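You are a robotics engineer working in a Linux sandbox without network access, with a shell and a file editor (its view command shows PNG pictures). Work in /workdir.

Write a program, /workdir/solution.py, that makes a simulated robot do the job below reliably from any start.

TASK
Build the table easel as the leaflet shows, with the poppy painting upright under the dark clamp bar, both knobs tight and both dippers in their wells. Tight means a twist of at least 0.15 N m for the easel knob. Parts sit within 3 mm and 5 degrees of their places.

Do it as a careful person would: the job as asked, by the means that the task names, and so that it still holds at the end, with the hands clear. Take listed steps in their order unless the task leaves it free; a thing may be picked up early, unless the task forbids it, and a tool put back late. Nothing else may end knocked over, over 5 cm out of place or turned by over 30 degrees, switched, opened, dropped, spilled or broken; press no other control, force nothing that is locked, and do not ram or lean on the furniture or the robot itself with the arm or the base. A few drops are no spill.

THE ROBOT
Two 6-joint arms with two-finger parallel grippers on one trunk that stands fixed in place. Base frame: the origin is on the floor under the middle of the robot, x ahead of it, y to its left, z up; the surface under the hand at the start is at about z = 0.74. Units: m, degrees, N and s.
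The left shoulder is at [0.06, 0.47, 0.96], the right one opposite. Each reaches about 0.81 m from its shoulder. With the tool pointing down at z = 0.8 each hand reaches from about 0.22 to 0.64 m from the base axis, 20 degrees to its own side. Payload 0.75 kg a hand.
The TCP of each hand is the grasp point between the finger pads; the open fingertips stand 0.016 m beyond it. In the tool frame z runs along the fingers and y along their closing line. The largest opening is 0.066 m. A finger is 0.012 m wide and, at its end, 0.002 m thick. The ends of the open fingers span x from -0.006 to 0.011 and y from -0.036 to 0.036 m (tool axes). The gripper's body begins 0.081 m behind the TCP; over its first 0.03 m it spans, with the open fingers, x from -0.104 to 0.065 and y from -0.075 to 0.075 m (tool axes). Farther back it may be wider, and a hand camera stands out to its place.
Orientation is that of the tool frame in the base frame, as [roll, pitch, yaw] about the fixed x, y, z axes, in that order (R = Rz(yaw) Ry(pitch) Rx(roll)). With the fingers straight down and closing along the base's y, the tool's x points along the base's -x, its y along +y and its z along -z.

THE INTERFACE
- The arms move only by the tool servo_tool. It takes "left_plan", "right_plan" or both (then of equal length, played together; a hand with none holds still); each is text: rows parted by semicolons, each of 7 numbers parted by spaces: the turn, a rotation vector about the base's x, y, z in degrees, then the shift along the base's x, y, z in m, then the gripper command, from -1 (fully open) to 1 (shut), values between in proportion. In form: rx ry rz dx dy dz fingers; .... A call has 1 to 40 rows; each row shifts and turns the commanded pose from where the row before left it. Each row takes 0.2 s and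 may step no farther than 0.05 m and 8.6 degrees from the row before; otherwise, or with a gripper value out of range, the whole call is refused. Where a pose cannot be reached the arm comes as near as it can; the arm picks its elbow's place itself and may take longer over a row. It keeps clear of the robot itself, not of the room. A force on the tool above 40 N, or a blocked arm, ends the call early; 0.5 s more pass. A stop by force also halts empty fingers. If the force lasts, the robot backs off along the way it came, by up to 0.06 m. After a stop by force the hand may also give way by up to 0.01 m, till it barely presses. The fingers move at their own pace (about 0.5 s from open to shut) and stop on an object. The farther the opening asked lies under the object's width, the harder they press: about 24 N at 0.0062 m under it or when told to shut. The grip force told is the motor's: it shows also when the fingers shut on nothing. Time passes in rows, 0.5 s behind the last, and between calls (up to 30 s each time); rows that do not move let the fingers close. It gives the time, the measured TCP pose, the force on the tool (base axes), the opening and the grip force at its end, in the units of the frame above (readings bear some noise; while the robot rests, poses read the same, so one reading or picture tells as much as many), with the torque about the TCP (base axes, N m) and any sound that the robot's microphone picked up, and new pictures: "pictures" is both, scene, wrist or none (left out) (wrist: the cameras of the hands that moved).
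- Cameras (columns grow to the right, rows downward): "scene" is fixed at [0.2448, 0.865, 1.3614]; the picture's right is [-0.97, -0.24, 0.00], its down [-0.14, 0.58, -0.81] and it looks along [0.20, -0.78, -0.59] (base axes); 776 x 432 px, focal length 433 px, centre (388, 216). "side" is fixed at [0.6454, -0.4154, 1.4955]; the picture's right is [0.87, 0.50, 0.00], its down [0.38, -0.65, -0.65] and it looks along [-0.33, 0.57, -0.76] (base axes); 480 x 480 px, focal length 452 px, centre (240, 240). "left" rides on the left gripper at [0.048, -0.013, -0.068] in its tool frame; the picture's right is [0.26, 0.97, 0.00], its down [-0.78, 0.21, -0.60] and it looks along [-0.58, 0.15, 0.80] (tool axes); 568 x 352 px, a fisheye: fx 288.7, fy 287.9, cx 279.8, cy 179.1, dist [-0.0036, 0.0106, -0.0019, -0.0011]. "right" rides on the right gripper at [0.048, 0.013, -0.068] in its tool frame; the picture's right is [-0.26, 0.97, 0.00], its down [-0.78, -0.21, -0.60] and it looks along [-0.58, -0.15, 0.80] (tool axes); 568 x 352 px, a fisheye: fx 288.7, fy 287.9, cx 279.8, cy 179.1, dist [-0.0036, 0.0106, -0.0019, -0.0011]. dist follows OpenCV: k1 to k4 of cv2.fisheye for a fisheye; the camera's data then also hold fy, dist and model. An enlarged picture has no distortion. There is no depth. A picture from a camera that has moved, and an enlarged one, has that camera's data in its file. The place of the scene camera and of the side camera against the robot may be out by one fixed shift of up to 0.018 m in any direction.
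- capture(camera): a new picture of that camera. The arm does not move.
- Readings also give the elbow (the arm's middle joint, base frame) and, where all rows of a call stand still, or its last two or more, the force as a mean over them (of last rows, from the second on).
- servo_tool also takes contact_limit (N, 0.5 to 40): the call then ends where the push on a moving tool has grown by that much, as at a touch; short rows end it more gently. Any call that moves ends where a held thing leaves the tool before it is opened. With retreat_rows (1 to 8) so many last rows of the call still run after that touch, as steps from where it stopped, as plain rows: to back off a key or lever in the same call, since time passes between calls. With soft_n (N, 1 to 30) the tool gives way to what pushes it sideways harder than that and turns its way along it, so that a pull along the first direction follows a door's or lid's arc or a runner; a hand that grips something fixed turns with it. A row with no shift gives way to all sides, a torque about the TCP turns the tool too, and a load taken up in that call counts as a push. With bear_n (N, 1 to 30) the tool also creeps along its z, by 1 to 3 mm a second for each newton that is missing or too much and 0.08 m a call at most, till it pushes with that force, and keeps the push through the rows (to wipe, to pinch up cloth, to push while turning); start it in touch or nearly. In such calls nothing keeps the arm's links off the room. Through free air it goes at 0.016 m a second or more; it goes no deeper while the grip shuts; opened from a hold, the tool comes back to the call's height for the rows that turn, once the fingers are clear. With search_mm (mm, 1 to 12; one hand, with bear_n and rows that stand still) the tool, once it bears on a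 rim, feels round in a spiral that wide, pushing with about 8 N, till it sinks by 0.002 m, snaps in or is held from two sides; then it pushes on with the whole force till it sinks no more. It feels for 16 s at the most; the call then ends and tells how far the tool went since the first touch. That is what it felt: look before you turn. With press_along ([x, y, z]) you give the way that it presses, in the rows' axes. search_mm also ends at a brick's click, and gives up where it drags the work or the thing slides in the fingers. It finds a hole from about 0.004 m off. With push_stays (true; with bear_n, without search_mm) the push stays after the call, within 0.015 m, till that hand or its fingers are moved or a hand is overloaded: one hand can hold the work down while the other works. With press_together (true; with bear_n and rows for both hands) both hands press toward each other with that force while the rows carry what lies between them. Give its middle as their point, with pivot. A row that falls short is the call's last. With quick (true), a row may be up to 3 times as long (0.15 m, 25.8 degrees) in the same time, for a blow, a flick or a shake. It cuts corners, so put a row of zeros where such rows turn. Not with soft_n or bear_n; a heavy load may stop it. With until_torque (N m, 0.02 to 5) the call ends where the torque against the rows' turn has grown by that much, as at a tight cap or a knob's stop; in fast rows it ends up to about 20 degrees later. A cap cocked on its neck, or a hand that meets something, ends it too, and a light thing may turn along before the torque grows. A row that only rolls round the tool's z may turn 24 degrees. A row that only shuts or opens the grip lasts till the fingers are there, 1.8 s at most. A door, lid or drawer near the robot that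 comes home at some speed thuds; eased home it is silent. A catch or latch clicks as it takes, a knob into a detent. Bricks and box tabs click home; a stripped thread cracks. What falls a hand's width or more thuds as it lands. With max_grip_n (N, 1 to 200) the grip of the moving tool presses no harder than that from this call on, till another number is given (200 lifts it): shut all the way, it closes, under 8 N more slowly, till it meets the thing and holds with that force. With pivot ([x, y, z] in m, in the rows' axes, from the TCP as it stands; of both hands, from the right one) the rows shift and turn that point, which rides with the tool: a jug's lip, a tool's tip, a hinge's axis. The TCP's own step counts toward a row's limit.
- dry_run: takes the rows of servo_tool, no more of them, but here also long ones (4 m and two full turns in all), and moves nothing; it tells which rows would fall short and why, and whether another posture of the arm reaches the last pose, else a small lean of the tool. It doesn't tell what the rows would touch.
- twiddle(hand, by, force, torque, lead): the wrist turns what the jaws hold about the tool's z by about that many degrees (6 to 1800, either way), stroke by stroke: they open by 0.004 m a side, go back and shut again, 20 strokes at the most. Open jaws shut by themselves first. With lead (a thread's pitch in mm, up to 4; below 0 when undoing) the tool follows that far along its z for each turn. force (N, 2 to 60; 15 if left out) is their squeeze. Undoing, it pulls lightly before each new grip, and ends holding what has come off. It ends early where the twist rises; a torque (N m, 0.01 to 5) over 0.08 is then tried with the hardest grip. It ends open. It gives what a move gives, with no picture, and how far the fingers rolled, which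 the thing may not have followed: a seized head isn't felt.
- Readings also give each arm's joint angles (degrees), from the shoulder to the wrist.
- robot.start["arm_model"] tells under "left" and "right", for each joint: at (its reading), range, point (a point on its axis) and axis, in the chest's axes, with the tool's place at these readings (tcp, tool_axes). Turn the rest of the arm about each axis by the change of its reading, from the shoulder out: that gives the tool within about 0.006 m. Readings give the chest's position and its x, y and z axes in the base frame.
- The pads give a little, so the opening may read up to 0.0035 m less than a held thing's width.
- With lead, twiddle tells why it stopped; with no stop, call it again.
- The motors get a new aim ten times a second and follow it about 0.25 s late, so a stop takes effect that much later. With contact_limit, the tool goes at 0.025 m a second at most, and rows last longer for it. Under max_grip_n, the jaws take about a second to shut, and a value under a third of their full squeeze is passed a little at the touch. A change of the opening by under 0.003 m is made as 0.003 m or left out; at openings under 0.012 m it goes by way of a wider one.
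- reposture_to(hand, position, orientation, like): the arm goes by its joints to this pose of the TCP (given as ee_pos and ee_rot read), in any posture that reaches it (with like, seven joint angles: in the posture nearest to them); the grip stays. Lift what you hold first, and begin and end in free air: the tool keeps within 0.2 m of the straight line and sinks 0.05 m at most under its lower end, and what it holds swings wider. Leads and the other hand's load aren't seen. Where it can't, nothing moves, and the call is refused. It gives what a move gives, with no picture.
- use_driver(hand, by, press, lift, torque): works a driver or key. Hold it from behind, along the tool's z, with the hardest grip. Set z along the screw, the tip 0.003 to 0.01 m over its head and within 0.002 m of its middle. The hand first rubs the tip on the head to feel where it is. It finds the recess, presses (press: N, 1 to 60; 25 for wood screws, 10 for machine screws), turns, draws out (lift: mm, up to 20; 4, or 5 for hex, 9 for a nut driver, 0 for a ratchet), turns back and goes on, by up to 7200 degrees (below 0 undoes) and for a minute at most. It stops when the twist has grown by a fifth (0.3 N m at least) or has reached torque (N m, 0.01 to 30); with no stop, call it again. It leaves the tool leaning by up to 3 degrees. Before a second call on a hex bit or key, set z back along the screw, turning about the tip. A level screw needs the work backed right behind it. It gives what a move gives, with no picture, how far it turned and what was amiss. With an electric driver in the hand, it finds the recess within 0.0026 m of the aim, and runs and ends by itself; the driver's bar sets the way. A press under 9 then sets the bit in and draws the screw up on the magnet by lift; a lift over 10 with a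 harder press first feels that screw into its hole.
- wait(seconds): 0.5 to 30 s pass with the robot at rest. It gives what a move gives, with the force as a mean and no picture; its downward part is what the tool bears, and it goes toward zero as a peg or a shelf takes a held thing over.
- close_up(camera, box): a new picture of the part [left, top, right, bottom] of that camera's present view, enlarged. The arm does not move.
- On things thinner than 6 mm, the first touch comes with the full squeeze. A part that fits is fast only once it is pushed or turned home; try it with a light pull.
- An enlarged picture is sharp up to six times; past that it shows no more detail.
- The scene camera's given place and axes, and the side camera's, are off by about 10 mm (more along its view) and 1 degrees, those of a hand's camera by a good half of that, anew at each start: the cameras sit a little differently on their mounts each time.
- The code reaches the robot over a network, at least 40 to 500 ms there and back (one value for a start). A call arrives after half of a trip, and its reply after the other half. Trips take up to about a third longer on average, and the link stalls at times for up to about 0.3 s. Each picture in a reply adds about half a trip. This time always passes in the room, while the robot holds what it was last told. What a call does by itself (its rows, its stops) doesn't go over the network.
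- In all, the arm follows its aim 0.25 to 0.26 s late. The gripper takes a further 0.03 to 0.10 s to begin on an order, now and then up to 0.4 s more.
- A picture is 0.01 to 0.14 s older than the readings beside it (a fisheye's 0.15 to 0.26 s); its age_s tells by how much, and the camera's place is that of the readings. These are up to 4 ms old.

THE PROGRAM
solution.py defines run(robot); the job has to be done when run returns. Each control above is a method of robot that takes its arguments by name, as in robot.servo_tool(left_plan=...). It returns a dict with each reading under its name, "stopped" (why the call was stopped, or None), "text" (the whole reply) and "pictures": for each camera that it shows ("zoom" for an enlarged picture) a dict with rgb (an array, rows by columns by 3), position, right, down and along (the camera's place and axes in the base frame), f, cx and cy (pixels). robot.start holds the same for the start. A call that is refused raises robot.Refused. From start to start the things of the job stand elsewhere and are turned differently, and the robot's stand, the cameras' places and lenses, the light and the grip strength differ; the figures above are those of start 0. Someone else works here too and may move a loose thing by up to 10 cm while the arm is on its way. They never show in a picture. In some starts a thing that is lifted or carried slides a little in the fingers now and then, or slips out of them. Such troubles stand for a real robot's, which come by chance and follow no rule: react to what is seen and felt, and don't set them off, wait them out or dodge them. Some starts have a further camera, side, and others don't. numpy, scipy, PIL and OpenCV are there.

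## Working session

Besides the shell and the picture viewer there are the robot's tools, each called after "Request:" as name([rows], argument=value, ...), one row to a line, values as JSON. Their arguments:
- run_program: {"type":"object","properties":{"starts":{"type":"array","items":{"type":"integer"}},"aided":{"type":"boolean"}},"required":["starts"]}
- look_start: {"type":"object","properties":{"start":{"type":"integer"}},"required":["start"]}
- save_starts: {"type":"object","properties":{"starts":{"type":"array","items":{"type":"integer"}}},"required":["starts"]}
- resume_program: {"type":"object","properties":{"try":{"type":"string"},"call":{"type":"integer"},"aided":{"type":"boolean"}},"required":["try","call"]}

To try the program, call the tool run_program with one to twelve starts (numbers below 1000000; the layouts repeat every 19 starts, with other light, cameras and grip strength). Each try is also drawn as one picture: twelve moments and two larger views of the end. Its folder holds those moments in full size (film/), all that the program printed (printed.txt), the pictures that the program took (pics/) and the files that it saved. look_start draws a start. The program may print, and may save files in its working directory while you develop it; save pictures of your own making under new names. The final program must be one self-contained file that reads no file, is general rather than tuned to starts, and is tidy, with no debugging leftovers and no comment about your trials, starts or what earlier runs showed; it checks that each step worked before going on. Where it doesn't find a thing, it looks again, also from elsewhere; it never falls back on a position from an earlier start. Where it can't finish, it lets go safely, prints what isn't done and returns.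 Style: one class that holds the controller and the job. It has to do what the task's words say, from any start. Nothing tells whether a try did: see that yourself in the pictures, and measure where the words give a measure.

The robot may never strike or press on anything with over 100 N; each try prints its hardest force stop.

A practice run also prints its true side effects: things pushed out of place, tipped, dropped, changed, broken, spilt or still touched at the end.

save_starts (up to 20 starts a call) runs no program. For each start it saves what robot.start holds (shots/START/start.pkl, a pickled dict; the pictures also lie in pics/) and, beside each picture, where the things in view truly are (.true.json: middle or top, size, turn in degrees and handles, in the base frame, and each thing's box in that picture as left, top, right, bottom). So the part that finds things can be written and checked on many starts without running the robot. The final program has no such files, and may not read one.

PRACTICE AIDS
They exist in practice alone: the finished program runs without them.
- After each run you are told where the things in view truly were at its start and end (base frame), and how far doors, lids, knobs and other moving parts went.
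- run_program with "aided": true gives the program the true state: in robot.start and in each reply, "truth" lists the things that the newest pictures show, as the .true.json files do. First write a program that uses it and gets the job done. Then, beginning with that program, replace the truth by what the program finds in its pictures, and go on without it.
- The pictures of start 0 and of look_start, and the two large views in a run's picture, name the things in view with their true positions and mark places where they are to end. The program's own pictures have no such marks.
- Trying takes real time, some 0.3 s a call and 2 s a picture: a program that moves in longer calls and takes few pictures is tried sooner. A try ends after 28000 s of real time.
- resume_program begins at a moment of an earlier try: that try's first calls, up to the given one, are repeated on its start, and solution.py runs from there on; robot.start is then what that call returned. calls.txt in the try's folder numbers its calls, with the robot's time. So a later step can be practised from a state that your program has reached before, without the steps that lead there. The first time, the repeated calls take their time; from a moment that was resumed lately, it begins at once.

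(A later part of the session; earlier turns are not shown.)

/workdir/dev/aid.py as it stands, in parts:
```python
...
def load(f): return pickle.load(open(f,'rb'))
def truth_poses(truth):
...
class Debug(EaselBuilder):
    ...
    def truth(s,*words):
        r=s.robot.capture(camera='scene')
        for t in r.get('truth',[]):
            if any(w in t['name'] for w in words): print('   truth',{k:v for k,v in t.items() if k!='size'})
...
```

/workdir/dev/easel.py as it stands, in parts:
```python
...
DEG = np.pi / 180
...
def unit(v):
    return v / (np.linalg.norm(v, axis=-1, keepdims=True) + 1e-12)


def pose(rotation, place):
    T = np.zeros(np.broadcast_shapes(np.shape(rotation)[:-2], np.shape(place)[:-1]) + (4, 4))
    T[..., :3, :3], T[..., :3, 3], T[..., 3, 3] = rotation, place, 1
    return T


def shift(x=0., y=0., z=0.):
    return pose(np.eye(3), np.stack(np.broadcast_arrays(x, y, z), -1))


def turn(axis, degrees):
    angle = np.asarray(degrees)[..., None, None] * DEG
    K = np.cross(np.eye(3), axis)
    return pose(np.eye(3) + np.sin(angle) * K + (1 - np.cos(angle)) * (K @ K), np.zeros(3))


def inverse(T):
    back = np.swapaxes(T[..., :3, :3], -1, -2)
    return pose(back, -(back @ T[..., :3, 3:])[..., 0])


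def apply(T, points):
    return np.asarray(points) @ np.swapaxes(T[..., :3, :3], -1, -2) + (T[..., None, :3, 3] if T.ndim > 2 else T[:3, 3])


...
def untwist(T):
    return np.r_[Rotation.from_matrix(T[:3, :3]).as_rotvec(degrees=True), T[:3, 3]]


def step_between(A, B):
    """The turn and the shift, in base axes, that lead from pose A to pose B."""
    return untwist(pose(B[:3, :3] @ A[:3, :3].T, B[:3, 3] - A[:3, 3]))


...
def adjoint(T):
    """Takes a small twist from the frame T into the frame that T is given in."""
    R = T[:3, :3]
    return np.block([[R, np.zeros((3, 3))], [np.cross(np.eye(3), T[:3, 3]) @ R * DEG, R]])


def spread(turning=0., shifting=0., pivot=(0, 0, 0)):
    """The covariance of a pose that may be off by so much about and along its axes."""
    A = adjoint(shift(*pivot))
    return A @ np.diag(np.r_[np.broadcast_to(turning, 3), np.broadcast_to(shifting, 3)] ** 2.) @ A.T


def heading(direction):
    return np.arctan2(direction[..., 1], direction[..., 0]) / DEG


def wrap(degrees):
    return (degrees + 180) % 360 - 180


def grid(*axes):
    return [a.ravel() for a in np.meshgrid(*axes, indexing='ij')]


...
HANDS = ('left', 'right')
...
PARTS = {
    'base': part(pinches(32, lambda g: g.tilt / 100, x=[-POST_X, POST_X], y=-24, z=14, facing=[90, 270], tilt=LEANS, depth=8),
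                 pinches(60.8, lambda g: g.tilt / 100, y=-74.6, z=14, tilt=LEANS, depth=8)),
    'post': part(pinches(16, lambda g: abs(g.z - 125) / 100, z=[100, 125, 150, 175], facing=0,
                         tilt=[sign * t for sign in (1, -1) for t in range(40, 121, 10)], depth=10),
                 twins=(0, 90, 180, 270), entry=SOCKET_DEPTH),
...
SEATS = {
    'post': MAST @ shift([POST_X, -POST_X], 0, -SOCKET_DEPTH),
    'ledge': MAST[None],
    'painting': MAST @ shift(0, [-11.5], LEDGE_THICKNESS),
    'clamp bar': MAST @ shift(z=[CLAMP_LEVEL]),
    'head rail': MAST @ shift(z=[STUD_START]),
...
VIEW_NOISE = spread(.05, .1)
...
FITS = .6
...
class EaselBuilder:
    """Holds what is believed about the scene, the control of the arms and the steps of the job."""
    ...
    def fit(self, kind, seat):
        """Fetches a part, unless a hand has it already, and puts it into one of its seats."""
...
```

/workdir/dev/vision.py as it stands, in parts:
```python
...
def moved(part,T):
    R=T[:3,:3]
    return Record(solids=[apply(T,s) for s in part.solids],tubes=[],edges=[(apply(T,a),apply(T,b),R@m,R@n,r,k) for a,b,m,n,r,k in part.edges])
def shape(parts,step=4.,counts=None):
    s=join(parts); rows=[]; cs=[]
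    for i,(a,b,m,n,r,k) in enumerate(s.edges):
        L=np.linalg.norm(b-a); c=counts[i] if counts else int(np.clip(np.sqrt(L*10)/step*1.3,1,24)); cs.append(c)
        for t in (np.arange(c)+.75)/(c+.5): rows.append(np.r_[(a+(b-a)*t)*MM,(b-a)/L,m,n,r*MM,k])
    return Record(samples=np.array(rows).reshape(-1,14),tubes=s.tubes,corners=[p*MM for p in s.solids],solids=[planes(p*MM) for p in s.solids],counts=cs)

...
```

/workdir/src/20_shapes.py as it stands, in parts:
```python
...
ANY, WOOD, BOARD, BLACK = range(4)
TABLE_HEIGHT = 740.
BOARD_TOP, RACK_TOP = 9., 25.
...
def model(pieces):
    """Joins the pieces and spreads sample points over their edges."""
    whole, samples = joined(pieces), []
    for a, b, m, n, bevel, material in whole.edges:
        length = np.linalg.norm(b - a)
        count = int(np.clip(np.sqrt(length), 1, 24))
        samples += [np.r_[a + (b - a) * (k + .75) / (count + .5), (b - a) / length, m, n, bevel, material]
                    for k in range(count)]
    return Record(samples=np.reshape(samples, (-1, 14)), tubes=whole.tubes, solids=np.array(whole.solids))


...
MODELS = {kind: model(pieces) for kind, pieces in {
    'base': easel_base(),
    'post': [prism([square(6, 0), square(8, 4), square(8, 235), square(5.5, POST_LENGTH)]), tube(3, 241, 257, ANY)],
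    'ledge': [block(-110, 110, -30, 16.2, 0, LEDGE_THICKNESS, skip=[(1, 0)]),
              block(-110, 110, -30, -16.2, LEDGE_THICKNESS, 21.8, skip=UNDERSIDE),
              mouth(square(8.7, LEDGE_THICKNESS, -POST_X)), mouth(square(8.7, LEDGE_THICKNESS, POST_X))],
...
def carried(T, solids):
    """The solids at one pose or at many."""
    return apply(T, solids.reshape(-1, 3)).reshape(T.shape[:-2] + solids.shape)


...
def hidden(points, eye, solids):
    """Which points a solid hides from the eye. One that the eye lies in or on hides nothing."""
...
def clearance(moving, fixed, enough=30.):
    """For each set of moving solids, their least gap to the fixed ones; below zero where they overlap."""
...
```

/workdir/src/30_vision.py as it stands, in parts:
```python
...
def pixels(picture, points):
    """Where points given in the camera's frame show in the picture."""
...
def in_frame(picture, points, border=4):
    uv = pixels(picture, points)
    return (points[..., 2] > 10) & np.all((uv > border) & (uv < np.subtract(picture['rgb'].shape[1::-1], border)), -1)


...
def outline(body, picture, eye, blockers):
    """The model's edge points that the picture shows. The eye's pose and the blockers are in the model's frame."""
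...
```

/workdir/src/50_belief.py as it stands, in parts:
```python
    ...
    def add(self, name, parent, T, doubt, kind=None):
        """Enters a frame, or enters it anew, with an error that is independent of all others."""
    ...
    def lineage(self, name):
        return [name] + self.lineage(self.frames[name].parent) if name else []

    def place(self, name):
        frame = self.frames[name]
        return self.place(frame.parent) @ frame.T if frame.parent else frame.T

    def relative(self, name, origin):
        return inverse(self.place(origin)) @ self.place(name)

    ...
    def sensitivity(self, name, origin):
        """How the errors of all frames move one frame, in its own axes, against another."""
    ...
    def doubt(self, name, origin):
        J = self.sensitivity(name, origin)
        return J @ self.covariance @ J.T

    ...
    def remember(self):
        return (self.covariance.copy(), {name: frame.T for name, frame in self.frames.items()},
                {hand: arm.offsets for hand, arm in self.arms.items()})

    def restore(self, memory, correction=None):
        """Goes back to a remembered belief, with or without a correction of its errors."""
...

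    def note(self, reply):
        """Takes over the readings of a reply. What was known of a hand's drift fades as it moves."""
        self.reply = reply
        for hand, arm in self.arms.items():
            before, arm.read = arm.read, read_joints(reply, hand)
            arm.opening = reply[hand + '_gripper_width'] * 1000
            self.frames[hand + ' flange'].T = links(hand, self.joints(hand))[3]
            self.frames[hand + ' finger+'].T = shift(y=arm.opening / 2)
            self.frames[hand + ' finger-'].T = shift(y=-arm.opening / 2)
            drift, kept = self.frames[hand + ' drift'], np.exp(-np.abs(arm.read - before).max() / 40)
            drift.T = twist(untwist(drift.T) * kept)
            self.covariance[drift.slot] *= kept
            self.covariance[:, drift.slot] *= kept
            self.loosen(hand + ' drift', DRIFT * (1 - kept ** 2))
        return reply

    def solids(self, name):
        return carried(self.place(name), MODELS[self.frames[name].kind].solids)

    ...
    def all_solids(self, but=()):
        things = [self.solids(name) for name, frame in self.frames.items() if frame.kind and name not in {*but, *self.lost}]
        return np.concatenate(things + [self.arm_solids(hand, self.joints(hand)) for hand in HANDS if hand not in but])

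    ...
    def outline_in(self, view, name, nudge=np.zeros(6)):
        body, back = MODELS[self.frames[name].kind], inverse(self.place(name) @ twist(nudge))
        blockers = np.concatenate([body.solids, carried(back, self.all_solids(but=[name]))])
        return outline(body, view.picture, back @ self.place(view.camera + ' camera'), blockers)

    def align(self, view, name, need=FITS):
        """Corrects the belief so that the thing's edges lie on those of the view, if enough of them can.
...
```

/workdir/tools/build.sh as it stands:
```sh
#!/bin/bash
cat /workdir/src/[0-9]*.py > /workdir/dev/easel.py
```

View /workdir/view/a.png

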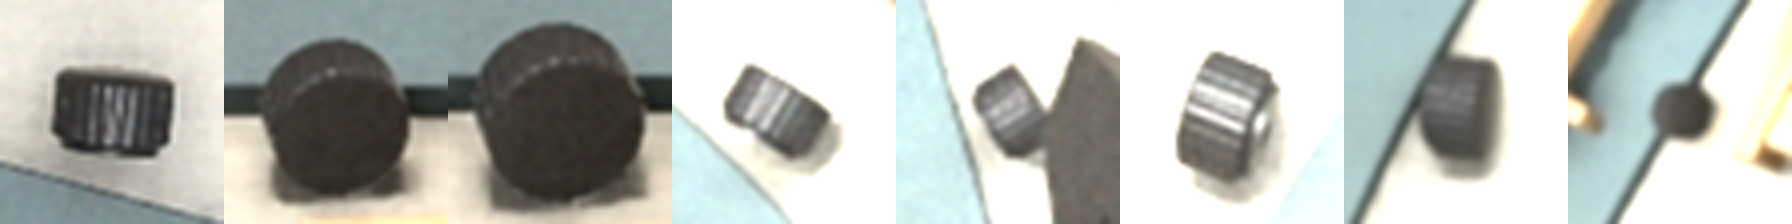

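```bash
cd /workdir; python - <<'E'
import re
p='src/30_vision.py'; s=open(p).read()
s=s.rstrip('\n')+'''


# ---------------------------------------------------------------- recognising things

PALE, DARK, TEAL = [-.1, .32, .14], [-.73, .35, .22], [-.48, -.2, -.12]
LEVELS = np.array([0, BOARD_TOP, RACK_TOP])


def look(tone, rests=([0, 0, 0],), levels=LEVELS, marks=(), vary=.25):
    """Tone is that of the top faces, against the table. Rests are the turns in which the thing lies still;
    a mark is a point, its normal and its tone, and tells apart poses that have the same outline."""
    return Record(tone=np.array(tone), vary=vary, levels=levels, marks=np.reshape([np.r_[tuple(mark)] for mark in marks], (-1, 9)),
                  rests=pose(Rotation.from_rotvec(rests, degrees=True).as_matrix(), np.zeros(3)))


LOOKS = {
    'left board': look(TEAL, levels=[2]),
    'right board': look(TEAL, levels=[2]),
    'base': look(PALE, levels=[2]),
    'painting': look([.1, .03, .01], levels=[BOARD_TOP], rests=[[0, 0, 0], [0, 180, 0]], marks=[
        mark for x in (-80, -60, 60, 80) for mark in (([x, -2, 12], -Y, [-.7, .29, -.07]), ([x, -2, 138], -Y, [-.33, -.22, -.13]),
                                                     ([x, 2, 90], Y, [-.35, .15, .05]))]),
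    'ledge': look(PALE),
    'clamp bar': look(DARK, rests=[[0, 0, 0], [-12.3, 0, 0]], levels=[0, BOARD_TOP, RACK_TOP - 7]),
    'post': look(PALE, rests=[[90, 0, 0]], marks=[([0, 1, z], Y, [-.9, .75, .22]) for z in (246, 250, 254)]),
    'head rail': look(PALE),
    'knob': look([-1.05, -.08, -.02], rests=[[0, 0, 0], [90, 0, 0]], levels=[0, BOARD_TOP], vary=.35, marks=[
        mark for side in (X, Y, -X, -Y) for mark in ((6 * side + 18 * Z, Z, [-1.2, -.08, -.02]), (6 * side, -Z, [-.4, -.03, 0]))]),
    'dipper': look([-.8, -.1, -.05], levels=[0, BOARD_TOP], vary=.6),
}


def edge_distances(tones):
    """For each of eight directions, the distance (quarter pixels) to the nearest edge that faces that way."""
    smooth = cv2.GaussianBlur(tones * np.float32([1, 1.4, 1.4]), (0, 0), .8)
    slopes = np.array([cv2.Sobel(smooth, cv2.CV_32F, *order) for order in ((1, 0), (0, 1))]) / 8
    dx, dy = np.take_along_axis(slopes, np.argmax((slopes ** 2).sum(0), 2)[None, :, :, None], 3)[..., 0]
    edges = cv2.Canny(np.int16(1000 * dx), np.int16(1000 * dy), 22, 40, L2gradient=True) > 0
    facing = np.arctan2(dy, dx) / DEG
    apart = [cv2.distanceTransform(np.uint8(~edges | (np.abs(wrap(2 * facing - 45 * k)) > 42)), cv2.DIST_L2, 3) for k in range(8)]
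    return np.uint8(np.minimum(4 * np.array(apart), 255))


def agreement(view, kind, poses, tolerance, count):
    """For each pose, sums over about count points: the fit of the colours, the edges and the marks, each with its weight."""
    samples, looks, picture = MODELS[kind].samples, LOOKS[kind], view.picture
    samples = samples[np.linspace(0, len(samples) - 1, min(count, len(samples))).astype(int)]
    points, along, m, n, _, material = np.split(samples, [3, 6, 9, 12, 13], 1)
    T = inverse(view.eye) @ poses
    eyes, size = inverse(T)[:, None, :3, 3], np.array(picture['rgb'].shape[1::-1])

    def sight(points):
        seen = apply(T, points)
        uv = pixels(picture, seen)
        cell = np.clip((apply(poses, points)[..., :2] - FIELD[0]) // CELL, 0, np.subtract(view.clear.shape, 1)).astype(int)
        shown = view.clear[cell[..., 0], cell[..., 1]] & (seen[..., 2] > 10) & np.all((uv > 2) & (uv < size - 2), -1)
        return uv, np.clip(uv, 0, size - 1).astype(int)[..., ::-1].T, shown

    def tone_fit(points, normals, tones, vary):
        _, index, shown = sight(points)
        weight = shown & ((unit(eyes - points) * normals).sum(-1) > .2)
        miss = (view.tones[tuple(index)].swapaxes(0, 1) - tones - [view.level, 0, 0]) / vary
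        return [(weight * np.exp(-.5 * (miss ** 2).sum(-1))).sum(1), weight.sum(1)]

    upper = m[:, 2:] >= n[:, 2:] if kind != 'post' else m[:, 1:2] >= n[:, 1:2]
    face, side = np.where(upper, m, n), np.where(upper, n, m)
    shade = np.clip(1 - poses[:, 2, :3] @ face.T, 0, 1)[..., None]
    tones = np.where((material == WOOD) & ('board' in kind), PALE, looks.tone) + shade * [-.55, 0, 0]
    colour = tone_fit(points - 3.5 * side, face, tones, [looks.vary, .13, .07] * (1 + .6 * shade))
    if not tolerance:
        return np.array(colour)
    uv, index, shown = sight(points)
    ray = eyes - points
    weight = shown & (np.maximum((ray * m).sum(-1), (ray * n).sum(-1)) > 0)
    direction = np.round(heading(pixels(picture, apply(T, points + along)) - uv) / 22.5 + 4).astype(int) % 8
    apart = view.distances[(direction.T, *index)].T / 4 / np.maximum(tolerance * picture['f'] / np.linalg.norm(ray, axis=-1), 1.3)
    marks = tone_fit(looks.marks[:, :3], looks.marks[:, 3:6], looks.marks[:, 6:], [.4, .35 if kind == 'post' else .1, .15 if kind == 'post' else .06])
    return np.array(colour + [(weight * np.exp(-.5 * apart ** 2)).sum(1), weight.sum(1)] + marks)
'''
open(p,'w').write(s)
E
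cat > src/57_finding.py <<'E'

    # ------------------------------------------------------------ finding

    def keep(self, view):
        """Makes a view fit to search in, also after the arms have moved."""
        view.eye, view.distances = self.place(view.camera + ' camera'), edge_distances(view.tones)
        view.level, view.tones = np.percentile(view.tones[::3, ::3, 0], 90), np.float16(view.tones)
        view.arms = self.all_solids(but=[name for name in self.frames if not set(HANDS) & set(self.lineage(name))])
        return view

    def clear_in(self, view, name):
        """Marks the cells of the table that the view shows and no other thing takes up."""
        known = [self.solids(other) for other in self.things() if other != name and other not in self.lost]
        view.clear = ~hidden(CELLS + [0, 0, 27], view.eye[:3, 3], np.concatenate([view.arms, *known])).reshape(FIELD_SHAPE)

    def score(self, views, kind, poses, tolerance=1.2, count=150):
        """How well the thing, at each of these poses, explains the views: from 0 to 1."""
        sums = np.zeros((6 if tolerance else 2, len(poses)))
        for view in views:
            middles = apply(inverse(view.eye) @ poses, MODELS[kind].middle[None])[:, 0]
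            chosen = np.flatnonzero(in_frame(view.picture, middles, -40))
            if len(chosen):
                sums[:, chosen] += agreement(view, kind, poses[chosen], tolerance, count)
        colour, *rest = sums[::2] / (sums[1::2] + np.array([count / 10, count / 10, .5])[:len(sums) // 2, None])
        return colour if not rest else np.sqrt(colour) * rest[0] * (.75 + .25 * rest[1] if len(LOOKS[kind].marks) else 1)

    def climb(self, views, kind, poses, stages, free):
        """Improves the poses by random steps, keeping fewer of them at each stage. Unless free, they stay as they rest."""
        body = MODELS[kind]
        for keep, step in stages:
            tries = np.repeat(poses[:keep], 2400 // keep, 0)
            change = self.random.normal(size=(len(tries), 6)) * self.random.uniform(0, 1.6 * step, (len(tries), 1))
            change[:, :3] *= 50 / np.maximum(body.radii @ np.abs(tries[:, :3, :3].mT), 25)
            change *= [1, 1, 1, 1, 1, .6] if free else [0, 0, 1, 1, 1, 0]
            change[:, 2] += 180 * (self.random.random(len(tries)) < .1)
            change[::2400 // keep] = 0
            middles = apply(tries, body.middle[None])[:, 0]
            tries = pose(Rotation.from_rotvec(change[:, :3], degrees=True).as_matrix(), middles + change[:, 3:]) @ shift(*-middles.T) @ tries
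            scores = self.score(views, kind, tries, max(.7 * step, 1.2), 40 if step > 3 else 100).reshape(-1, 2400 // keep)
            poses = tries.reshape(scores.shape + (4, 4))[np.arange(len(scores)), scores.argmax(1)][np.argsort(-scores.max(1))]
        return poses

    def seek(self, views, name, kind):
        """The pose on the table that explains the views best, its score and whether the thing lies askew."""
        looks, body, count = LOOKS[kind], MODELS[kind], 120000
        for view in views:
            self.clear_in(view, name)
        rests = shift(*-apply(looks.rests, body.middle[None])[:, 0].T * [[1], [1], [0]]) @ looks.rests
        rests[:, 2, 3] = -carried(looks.rests, body.solids)[..., 2].min((1, 2))
        poses = (shift(*self.random.uniform(*FIELD, (count, 2)).T, self.place('table')[2, 3] + self.random.choice(looks.levels, count))
                 @ turn(Z, self.random.uniform(0, 360, count)) @ rests[self.random.integers(len(rests), size=count)])
        for keep, tolerance, points in ((8000, 0, 9), (200, 8, 40)):
            poses = poses[np.argsort(-self.score(views, kind, poses, tolerance, points))[:keep]]
        poses = self.climb(views, kind, poses, [(200, 9), (80, 6), (60, 4)], False)
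        others = np.concatenate([self.keep_out[:2], *(self.solids(other) for other in self.things() if other != name and other not in self.lost)])
        gaps = clearance(carried(poses, body.solids), others)
        poses = poses[np.argsort((gaps < -7) | (gaps > 4), kind='stable')]
        poses = self.climb(views, kind, poses, [(24, 2.5), (12, 1.5), (6, .8)], False)
        askew = self.climb(views, kind, poses, [(6, 4), (6, 3), (6, 2), (6, 1)], True) if kind in SEATS else poses
        scores = self.score(views, kind, np.array([poses[0], askew[0]]))
        free = scores[1] > scores[0] + .07
        return Record(T=(askew if free else poses)[0], score=scores[int(free)], askew=free, both=scores)
E
python - <<'E'
p='/workdir/src/20_shapes.py'; s=open(p).read()
s=s.replace("""    return Record(samples=np.reshape(samples, (-1, 14)), tubes=whole.tubes, solids=np.array(whole.solids))
""","""    corners = np.reshape(whole.solids, (-1, 3))
    half = np.ptp(corners, axis=0) / 2
    return Record(samples=np.reshape(samples, (-1, 14)), tubes=whole.tubes, solids=np.array(whole.solids),
                  middle=corners.min(0) + half, radii=np.hypot(np.roll(half, 1), np.roll(half, 2)))
""")
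open(p,'w').write(s)
p='/workdir/src/30_vision.py'; s=open(p).read()
s=s.replace("LEVELS = np.array([0, BOARD_TOP, RACK_TOP])\n","""LEVELS = np.array([0, BOARD_TOP, RACK_TOP])
FIELD, CELL = np.array([[200, -620], [800, 620]]), 10
FIELD_SHAPE = tuple((FIELD[1] - FIELD[0]) // CELL)
CELLS = np.stack(grid(*(np.arange(low, high, CELL) + CELL / 2 for low, high in FIELD.T), [TABLE_HEIGHT]), 1)
""")
open(p,'w').write(s)
p='/workdir/src/50_belief.py'; s=open(p).read()
s=s.replace("""    def solids(self, name):""","""    def things(self):
        return [name for name, frame in self.frames.items() if frame.kind and 'table' in self.lineage(name)]

    def solids(self, name):""")
open(p,'w').write(s)
E
tools/build.sh; cd dev; python -c "import numpy; print(numpy.__version__)"; cat > fs1.py <<'E'
from aid import *
class Fake:
    def __init__(s,st): s.start=st
def err(kind,T,P):
    best=None
    for k,U in P.values():
        if k!=kind: continue
        for tw in (PARTS[k].twins if k in PARTS else [np.eye(4)]):
            c=shift(*MODELS[k].middle); e=untwist(inverse(U@tw@c)@T@c)
            if k in('knob','dipper'): e[2]=0 if abs(e[2])<8 else e[2]
            if best is None or np.linalg.norm(e)<np.linalg.norm(best): best=e
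    return best
if __name__=='__main__':
  for k in sys.argv[1:]:
    D=load(f'/workdir/runs/025_start{k}/views.pk'); b=EaselBuilder(Fake(D['start'])); P=truth_poses(D['truth'])
    # anchors in single views
    for c,p,r in D['views'][6:]:
        if c in HANDS and 0 or (c not in HANDS and p['f']>D['start']['pictures'][c]['f']*1.01): continue
        b.note(r); v=b.keep(b.view(c,p)); out=''; t=time.time()
        for n in ('left board','right board','base'):
            f=b.seek([v],n,n); e=err(n,f.T,P); out+=' | %.2f %4.0f %4.0f'%(f.score,e[2],np.hypot(*e[3:5]))
        print(k,c[:5].ljust(5),out,'%.1fs'%(time.time()-t),flush=True)
E
python fs1.py 0 5 | cut -c1-100
```

```text
2.3.5Traceback (most recent call last):
  File "/workdir/dev/fs1.py", line 21, in <module>
    f=b.seek([v],n,n); e=err(n,f.T,P); out+=' | %.2f %4.0f %4.0f'%(f.score,e[2],np.hypot(*e[3:5]))
                                                                           ~^^^
TypeError: 'NoneType' object is not subscriptable
```

```bash
cd /workdir/dev; python - <<'E'
s=open('fs1.py').read()
s=s.replace("from aid import *","from aid import *\nimport lay\ndef all_truth(k,L=()):\n    P=truth_poses(lay.truth(int(k)%19)); Q=truth_poses(L)\n    for n,v in Q.items():\n        if not any(kk==v[0] and np.linalg.norm(T[:3,3]-v[1][:3,3])<8 for kk,T in P.values()): P[n+'x']=v\n    if not any(kk=='right board' for kk,T in P.values()): P['right board']=('right board',P['painting'][1]@shift(0,-135,-9))\n    return P")
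s=s.replace("P=truth_poses(D['truth'])","P=all_truth(k,D['truth'])")
open('fs1.py','w').write(s)
E
(python fs1.py 0 5 > /tmp/o1 2>&1 & python fs1.py 3 9 >/tmp/o2 2>&1; wait); paste /tmp/o1 /tmp/o2 | cut -c1-170
```

```text
0 scene  | 0.42   -0    7 | 0.42    2    5 | 0.53    0    2 3.5s	3 scene  | 0.50   -0    8 | 0.38   -0    3 | 0.55    0    5 3.5s
0 side   | 0.46   -0   16 | 0.38    0   14 | 0.61   -1   14 3.2s	3 side   | 0.42    6  523 | 0.39    0   12 | 0.55   -0   14 3.4s
0 left   | 0.33    0   19 | 0.22    3  547 | 0.36    0   22 3.3s	3 left   | 0.22    2    8 | 0.19  174  535 | 0.11  175  306 3.5s
0 left   | 0.26  -89   69 | 0.22 -179  520 | 0.34    1   27 2.8s	3 left   | 0.33  -91   45 | 0.26  174  521 | 0.31    0   13 2.8s
0 left   | 0.31  179  530 | 0.21 -176  588 | 0.27    1   22 2.8s	3 left   | 0.32    1    5 | 0.22   93   28 | 0.32    0    8 3.2s
0 left   | 0.32  177  539 | 0.36    3   34 | 0.48   -2   24 3.1s	3 left   | 0.38   -0   16 | 0.28  -92   56 | 0.39   -1   18 3.2s
0 left   | 0.29    2  124 | 0.33    1   20 | 0.41    1   16 3.2s	3 left   | 0.23 -176  523 | 0.24   90   73 | 0.20   -1    8 3.1s
0 right  | 0.28 -179  536 | 0.38    2   20 | 0.11   89  247 3.3s	3 right  | 0.26    9  541 | 0.25 -175  448 | 0.20   15   55 3.0s
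0 right  | 0.23  176  545 | 0.24    0   25 | 0.43   -0   14 3.1s	3 right  | 0.21 -167  506 | 0.18 -172   32 | 0.48    7   34 3.0s
0 right  | 0.37    3   43 | 0.31 -175  569 | 0.33    1   30 3.2s	3 right  | 0.18 -166  283 | 0.17    2  430 | 0.16   12   66 3.3s
0 right  | 0.34   90   53 | 0.33 -179  509 | 0.45    0   23 3.4s	3 right  | 0.37   98   64 | 0.39 -179  549 | 0.30    8   30 3.1s
0 right  | 0.26    3   25 | 0.30 -174  572 | 0.27    3   14 3.1s	3 right  | 0.18   11  273 | 0.14  103  349 | 0.32    8   22 2.6s
5 scene  | 0.26  -88  497 | 0.22   86  103 | 0.15   20   53 2.9s	9 scene  | 0.32   -8  530 | 0.43    0    9 | 0.15 -119  305 2.9s
5 side   | 0.56    0   25 | 0.37    0   25 | 0.63    1   25 2.9s	9 side   | 0.46    0   27 | 0.37 -171  534 | 0.55   -0   28 2.8s
5 side   | 0.58    0   26 | 0.37    0   25 | 0.63    1   25 2.9s	9 left   | 0.37  178  563 | 0.33    7   92 | 0.26    7   58 3.3s
5 left   | 0.43   -4    8 | 0.27   -8  512 | 0.16   86   43 3.2s	9 left   | 0.29    4   35 | 0.17   12  522 | 0.16  -83  242 2.8s
5 left   | 0.30   -1   14 | 0.23  174  521 | 0.34   -1    6 2.7s	9 left   | 0.27    8   14 | 0.24  -84  102 | 0.29    8   42 3.2s
5 left   | 0.28  179  500 | 0.31   -7   24 | 0.54   -3   10 3.1s	9 left   | 0.23  -98  606 | 0.24  -88   95 | 0.42    3   35 3.0s
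5 left   | 0.26   -3   10 | 0.22  172  534 | 0.35   -3   16 3.3s	9 left   | 0.28  174  548 | 0.29    0   48 | 0.32    8    6 3.2s
5 left   | 0.35  177  514 | 0.34   -7   15 | 0.44   -3    3 3.0s	9 right  | 0.23   -8  541 | 0.23    2   14 | 0.20    3   30 3.2s
5 right  | 0.27   87   50 | 0.28  177  532 | 0.29    0   27 3.4s	9 right  | 0.28  -86   64 | 0.31   12  582 | 0.40    2    9 3.2s
5 right  | 0.18    3  528 | 0.21   -2   25 | 0.11  -83  159 3.2s	9 right  | 0.31  -88   48 | 0.32    9  517 | 0.42    2    7 3.4s
5 right  | 0.33    0   21 | 0.26  178  573 | 0.55    2   19 3.2s	9 right  | 0.28   93   36 | 0.30 -168  515 | 0.30    3   13 3.1s
5 right  | 0.36   90   55 | 0.39   -1   11 | 0.51   -0   13 3.4s	9 right  | 0.23   -6  535 | 0.19   -3   17 | 0.30    1    9 2.9s
5 right  | 0.15  -87   72 | 0.19  177  560 | 0.51    2    9 2.9s	
```

```bash
cd /workdir; python - <<'E'
p='src/50_belief.py'; s=open(p).read()
s=s.replace("""    def note(self, reply):""","""    def measure(self, name, origin, error, noise):
        \"\"\"Takes in that a frame, seen from another, is off by this twist, give or take the noise.\"\"\"
        J = self.sensitivity(name, origin)
        gain = self.covariance @ J.T @ np.linalg.inv(J @ self.covariance @ J.T + noise)
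        self.restore(self.remember(), gain @ error)
        self.covariance -= gain @ J @ self.covariance

    def note(self, reply):""")
open(p,'w').write(s)
p='src/57_finding.py'; s=open(p).read()
s=s.replace("""        poses = (shift(*self.random.uniform(*FIELD, (count, 2)).T, self.place('table')[2, 3] + self.random.choice(looks.levels, count))
                 @ turn(Z, self.random.uniform(0, 360, count)) @ rests[self.random.integers(len(rests), size=count)])
""","""        x, y, yaw = self.random.uniform([*FIELD[0], 0], [*FIELD[1], 360], (count, 3)).T
        if kind in BOARDS:
            y, yaw = np.abs(y) * BOARDS[kind], yaw / 6 - 120
        poses = (shift(x, y, self.place('table')[2, 3] + self.random.choice(looks.levels, count))
                 @ turn(Z, yaw) @ rests[self.random.integers(len(rests), size=count)])
""")
s=s.replace("change[:, 2] += 180 * (self.random.random(len(tries)) < .1)","change[:, 2] += 180 * (self.random.random(len(tries)) < .1) * (kind not in BOARDS)")
s+='''
    def register(self, view, names):
        """Finds out how the camera stands to the things as a whole, then aligns each. Gives those that fit."""
        eye, frame = self.place(view.camera + ' camera'), view.camera + ' camera'
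        view.eye, view.clear = eye, ~hidden(CELLS + [0, 0, 27], eye[:3, 3], view.arms).reshape(FIELD_SHAPE)
        counts = {name: len(self.outline_in(view, name).uv) for name in names}
        names = sorted((name for name in names if counts[name] > 11), key=lambda name: -counts[name])
        if not names:
            return []
        anchor = self.place(names[0])
        root = np.linalg.cholesky(self.doubt(names[0], frame) + VIEW_NOISE)
        size = np.linalg.norm(root[3:])
        tries = np.zeros((1, 6))
        for share in np.geomspace(1.2, .1, 6) if size > 5 else ():
            tries = np.repeat(tries, 1000 // len(tries), 0)
            tries += share * self.random.normal(size=tries.shape) * self.random.random((len(tries), 1)) ** .5
            errors = tries @ root.T
            moves = anchor @ pose(Rotation.from_rotvec(errors[:, :3], degrees=True).as_matrix(), errors[:, 3:]) @ inverse(anchor)
            sums = sum(agreement(view, self.frames[name].kind, moves @ self.place(name), max(share * size / 3, 1.5), 40)[:4] for name in names[:7])
            scores = np.sqrt(sums[0] / (sums[1] + 9)) * sums[2] / (sums[3] + 9) * (1 - (tries ** 2).sum(1) / 300)
            tries = tries[np.argsort(-scores)[:20]]
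        before = self.remember()
        if size > 5:
            self.measure(names[0], frame, root @ tries[0], spread(.7, 2.5))
        fitting = [name for name in names if (self.align(view, name) or 0) >= FITS]
        if 2 * sum(counts[name] for name in fitting) < sum(counts[name] for name in names):
            self.restore(before)
            return []
        view.eye = self.place(frame)
        return fitting
'''
open(p,'w').write(s)
p='src/30_vision.py'; s=open(p).read()
s=s.replace("LEVELS = np.array","BOARDS = {'left board': 1, 'right board': -1}\nLEVELS = np.array")
open(p,'w').write(s)
E
tools/build.sh; cd dev; cat > fs2.py <<'E'
from fs1 import *
ORDER=['left board','right board','painting','ledge','clamp bar','post 1','post 2','head rail','dipper 1','dipper 2','knob 1','knob 2']
def enter(b,n,kind,f):
    b.add(n,'table',inverse(b.place('table'))@f.T,spread(1,1),kind); R=f.T[:3,:3].T; A=adjoint(pose(R,MODELS[kind].middle))
    b.frames[n].T=b.frames[n].T; sl=b.frames[n].slot
    b.covariance[sl,sl]=A@spread([3,3,2] if f.askew else [.3,.3,2],[3,3,2.5 if f.askew else .4])@A.T if kind!='base' else spread([0,0,3],[30,30,0])
mode=sys.argv[1]
for k in sys.argv[2:]:
    D=load(f'/workdir/runs/025_start{k}/views.pk'); b=EaselBuilder(Fake(D['start'])); P=all_truth(k,D['truth']); t=time.time()
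    V=[]
    for c,p,r in D['views'][6:]:
        if c not in HANDS and (mode=='both' or c==mode): b.note(r); V.append(b.keep(b.view(c,p)))
    full=[v for v in V if v.picture['f']<D['start']['pictures'][v.camera]['f']*1.01]
    F=[b.seek([v],'base','base') for v in full]; f=max(F,key=lambda f:f.score); enter(b,'base','base',f)
    out=''; reg=[len(b.register(v,['base'])) for v in sorted(V,key=lambda v:v is not full[F.index(f)])]
    for n in ORDER:
        for v in V: v.eye=b.place(v.camera+' camera')
        kind=n.rstrip(' 12'); f=b.seek(V,n,kind); enter(b,n,kind,f); al=[b.align(v,n) for v in V]; al=max([a or 0 for a in al])
        base=[T for kk,T in P.values() if kk=='base'][0]; e=err(kind,base@b.relative(n,'base'),P)
        bad=np.abs(e[:3]).max()>4 or np.abs(e[3:]).max()>5
        out+=' %s %.2f%s/%.2f%s'%(n[:2],f.score,'~' if f.askew else '',al,'!!%s'%np.round(e).astype(int).tolist() if bad else '')
    hv=''
    for c,p,r in D['views'][6:]:
        if c in HANDS: b.note(r); v=b.keep(b.view(c,p)); hv+=' %d'%len(b.register(v,b.things()))
    base=[T for kk,T in P.values() if kk=='base'][0]
    print(k,'%.2f'%max(f.score for f in F),sum(reg),out,'| hands',hv,step_between(base,b.place('base'))[2:].round(),'%.0fs'%(time.time()-t),flush=True)
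E
(python fs2.py both 0 1 2 3 5 7 > /tmp/o1 2>&1 & python fs2.py both 8 9 15 16 17 >/tmp/o2 2>&1; wait); cat /tmp/o1 /tmp/o2
```

```text
Traceback (most recent call last):
  File "/workdir/dev/fs2.py", line 15, in <module>
    out=''; reg=[len(b.register(v,['base'])) for v in sorted(V,key=lambda v:v is not full[F.index(f)])]
                                                      ~~~~~~^^^^^^^^^^^^^^^^^^^^^^^^^^^^^^^^^^^^^^^^^^
  File "/workdir/dev/fs2.py", line 15, in <lambda>
    out=''; reg=[len(b.register(v,['base'])) for v in sorted(V,key=lambda v:v is not full[F.index(f)])]
                                                                                          ~~~~~~~^^^
ValueError: The truth value of an array with more than one element is ambiguous. Use a.any() or a.all()
Traceback (most recent call last):
  File "/workdir/dev/fs2.py", line 15, in <module>
    out=''; reg=[len(b.register(v,['base'])) for v in sorted(V,key=lambda v:v is not full[F.index(f)])]
                     ~~~~~~~~~~^^^^^^^^^^^^
  File "/workdir/dev/easel.py", line 947, in register
    fitting = [name for name in names if (self.align(view, name) or 0) >= FITS]
                                          ~~~~~~~~~~^^^^^^^^^^^^
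  File "/workdir/dev/easel.py", line 777, in align
    found = edges_across(view.tones, line, int(np.clip(reach * np.median(line.scale), 4, 120)))
  File "/workdir/dev/easel.py", line 422, in edges_across
    strips = np.mean([cv2.remap(tones, uv + k * tangent, None, cv2.INTER_LINEAR, borderMode=cv2.BORDER_REPLICATE)
                      ~~~~~~~~~^^^^^^^^^^^^^^^^^^^^^^^^^^^^^^^^^^^^^^^^^^^^^^^^^^^^^^^^^^^^^^^^^^^^^^^^^^^^^^^^^^
cv2.error: OpenCV(4.12.0) /io/opencv/modules/imgproc/src/imgwarp.cpp:1807: error: (-215:Assertion failed) ifunc != 0 in function 'remap'
```

```bash
cd /workdir; sed -i 's/view.level, view.tones = np.percentile(view.tones\[::3, ::3, 0\], 90), np.float16(view.tones)/view.level = np.percentile(view.tones[::3, ::3, 0], 90)/' src/57_finding.py; tools/build.sh; cd dev; sed -i 's/key=lambda v:v is not full\[F.index(f)\]/key=lambda v:v is not full[int(np.argmax([g.score for g in F]))]/' fs2.py; (python fs2.py both 0 1 2 3 5 7 > /tmp/o1 2>&1 & python fs2.py both 8 9 15 16 17 >/tmp/o2 2>&1; wait); cat /tmp/o1 /tmp/o2
```

```text
Still running in the background as job /tmp/bash_jobs.1000/69597eab8fb7 (pid 5231).
```

```bash
cat /tmp/o1 /tmp/o2; top -bn1 | head -n 12
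```

```text
0 0.62 8  le 0.53/0.84 ri 0.48/0.76 pa 0.41~/0.86!![179, 3, -6, 5, 1, 0] le 0.76/1.00 cl 0.57~/1.00 po 0.55/0.88 po 0.56/0.88 he 0.81/1.00 di 0.60/1.00 di 0.58/1.00 kn 0.70~/1.00 kn 0.69~/1.00 | hands  8 7 10 12 10 7 7 7 11 10 [-0.  7. -6.  0.] 114s
1 0.67 8  le 0.50/0.82 ri 0.41/0.69 pa 0.50/1.00 le 0.75/1.00 cl 0.66/1.00 po 0.55/0.82 po 0.54/0.89 he 0.77/1.00 di 0.60/1.00 di 0.56/0.97 kn 0.63/1.00 kn 0.64/1.00 | hands  3 5 13 8 7 9 13 10 12 8 [-0. -3.  3. -0.] 131s
2 0.60 8  le 0.53/1.00 ri 0.46/0.70 pa 0.46/1.00!![-180, 0, 0, 1, 0, 0] le 0.77/1.00 cl 0.61~/1.00!![34, 0, 0, 0, 0, 0] po 0.56/0.87 po 0.52/0.89 he 0.81/1.00 di 0.64/0.96 di 0.63/1.00 kn 0.68~/1.00 kn 0.69~/1.00 | hands  11 7 12 10 7 7 9 11 9 9 [-0. -4. -5.  0.] 129s
3 0.56 8  le 0.52/0.98 ri 0.44/1.00 pa 0.62~/0.94 le 0.78/1.00 cl 0.69/1.00 po 0.47/0.75!![0, 180, 0, 0, 0, -18] po 0.52/0.84 he 0.78/1.00 di 0.60/1.00 di 0.58/0.95 kn 0.64/1.00 kn 0.64/1.00 | hands  8 6 11 12 6 12 6 11 10 4 [-0. -8.  1. -0.] 121s
5 0.65 4  le 0.62/0.77 ri 0.36/0.77 pa 0.70/1.00 le 0.69/0.99!![0, -1, 0, 16, -11, -16] cl 0.57~/0.91 po 0.64/0.86 po 0.63~/0.85!![3, -1, -13, -10, -21, -10] he 0.66/1.00!![0, 1, -1, -6, -7, -16] di 0.55/0.97 di 0.54/0.97 kn 0.56/0.89!![0, 0, 0, 2, 7, -11] kn 0.56/0.91 | hands  6 4 10 7 6 10 5 8 9 5 [  0. -11. -11.  -0.] 106s
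8 0.62 7  le 0.51/0.86 ri 0.35/0.62 pa 0.44/0.78!![0, -1, 172, -98, 152, 0] le 0.68/0.99 cl 0.65/0.93 po 0.61/0.90 po 0.47/0.76!![-127, -127, 0, 0, 1, -20] he 0.74/1.00 di 0.58/0.97 di 0.57/0.94 kn 0.62/1.00 kn 0.63/1.00 | hands  6 11 12 10 10 0 5 10 9 9 [ 0. 17.  8.  1.] 114s
9 0.55 4  le 0.42/0.80 ri 0.27/0.75 pa 0.32/0.63!![127, 127, 0, 124, 78, 0] le 0.54/0.97 cl 0.61/1.00 po 0.49/0.85 po 0.48/0.85 he 0.63/1.00 di 0.55/0.93 di 0.53/0.90 kn 0.58/0.93!![0, 0, 0, -2, 15, -11] kn 0.58/0.96!![0, 0, 0, -15, 2, -11] | hands  5 4 10 10 7 5 8 9 10 8 [ 1. 16. 20.  2.] 119s
15 0.64 8  le 0.50/0.93 ri 0.38/0.69 pa 0.68/1.00 le 0.74/1.00 cl 0.65/1.00 po 0.48/0.86 po 0.43~/1.00!![-3, -3, 6, -24, -27, 7] he 0.71/0.93 di 0.58/1.00 di 0.50/0.94 kn 0.68/0.97 kn 0.68/0.97 | hands  6 6 11 12 6 6 12 7 11 7 [ 0.  4. -6.  0.] 127s
16 0.60 8  le 0.53/0.90 ri 0.43/0.80 pa 0.37/0.82!![-14, 179, 0, -1, 11, 0] le 0.77/1.00 cl 0.55/1.00 po 0.56/0.90 po 0.36/1.00!![0, 1, 0, -15, -25, -2] he 0.79/1.00 di 0.61/1.00 di 0.61/1.00 kn 0.71~/1.00 kn 0.61~/0.98 | hands  6 6 5 9 5 9 9 10 10 7 [-0.  3.  5. -0.] 130s
17 0.63 8  le 0.53/1.00 ri 0.39/0.83 pa 0.55/1.00!![0, 180, 0, 0, 1, 0] le 0.72/0.99 cl 0.62/0.99 po 0.48/0.72!![-180, 0, 0, 0, 0, -18] po 0.58/0.89 he 0.78/0.95 di 0.53/0.98 di 0.52/1.00!![0, 0, 0, 8, 0, -9] kn 0.63/0.98 kn 0.63/1.00 | hands  8 8 7 11 4 6 11 8 9 5 [ -1. -12.   3.  -1.] 106s
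top - 02:52:19 up  6:11,  0 users,  load average: 1.72, 1.79, 1.40
Tasks: 84 total, 2 running, 82 sleep, 0 d-sleep, 0 stopped, 0 zombie
%Cpu(s): 48.8 us,  2.4 sy,  0.0 ni, 41.5 id,  0.0 wa,  0.0 hi,  0.0 si,  7.3 st 
MiB Mem :   3984.7 total,   3256.8 free,    546.6 used,    408.9 buff/cache     
MiB Swap:      0.0 total,      0.0 free,      0.0 used.   3438.1 avail Mem 

  PID USER      PR  NI    VIRT    RES    SHR S  %CPU  %MEM     TIME+ COMMAND
 5238 agent     20   0  537368 235932  49464 R  93.9   5.8   9:25.93 python3.13
 1270 root      20   0       0      0      0 I   4.9   0.0   1:07.61 kdamond.0
    1 root      10 -10   65484  13448   9976 S   0.0   0.3   1:06.24 process_a+
    2 root      20   0       0      0      0 S   0.0   0.0   0:00.00 kthreadd
    3 root      20   0       0      0      0 S   0.0   0.0   0:00.00 pool_work+
```

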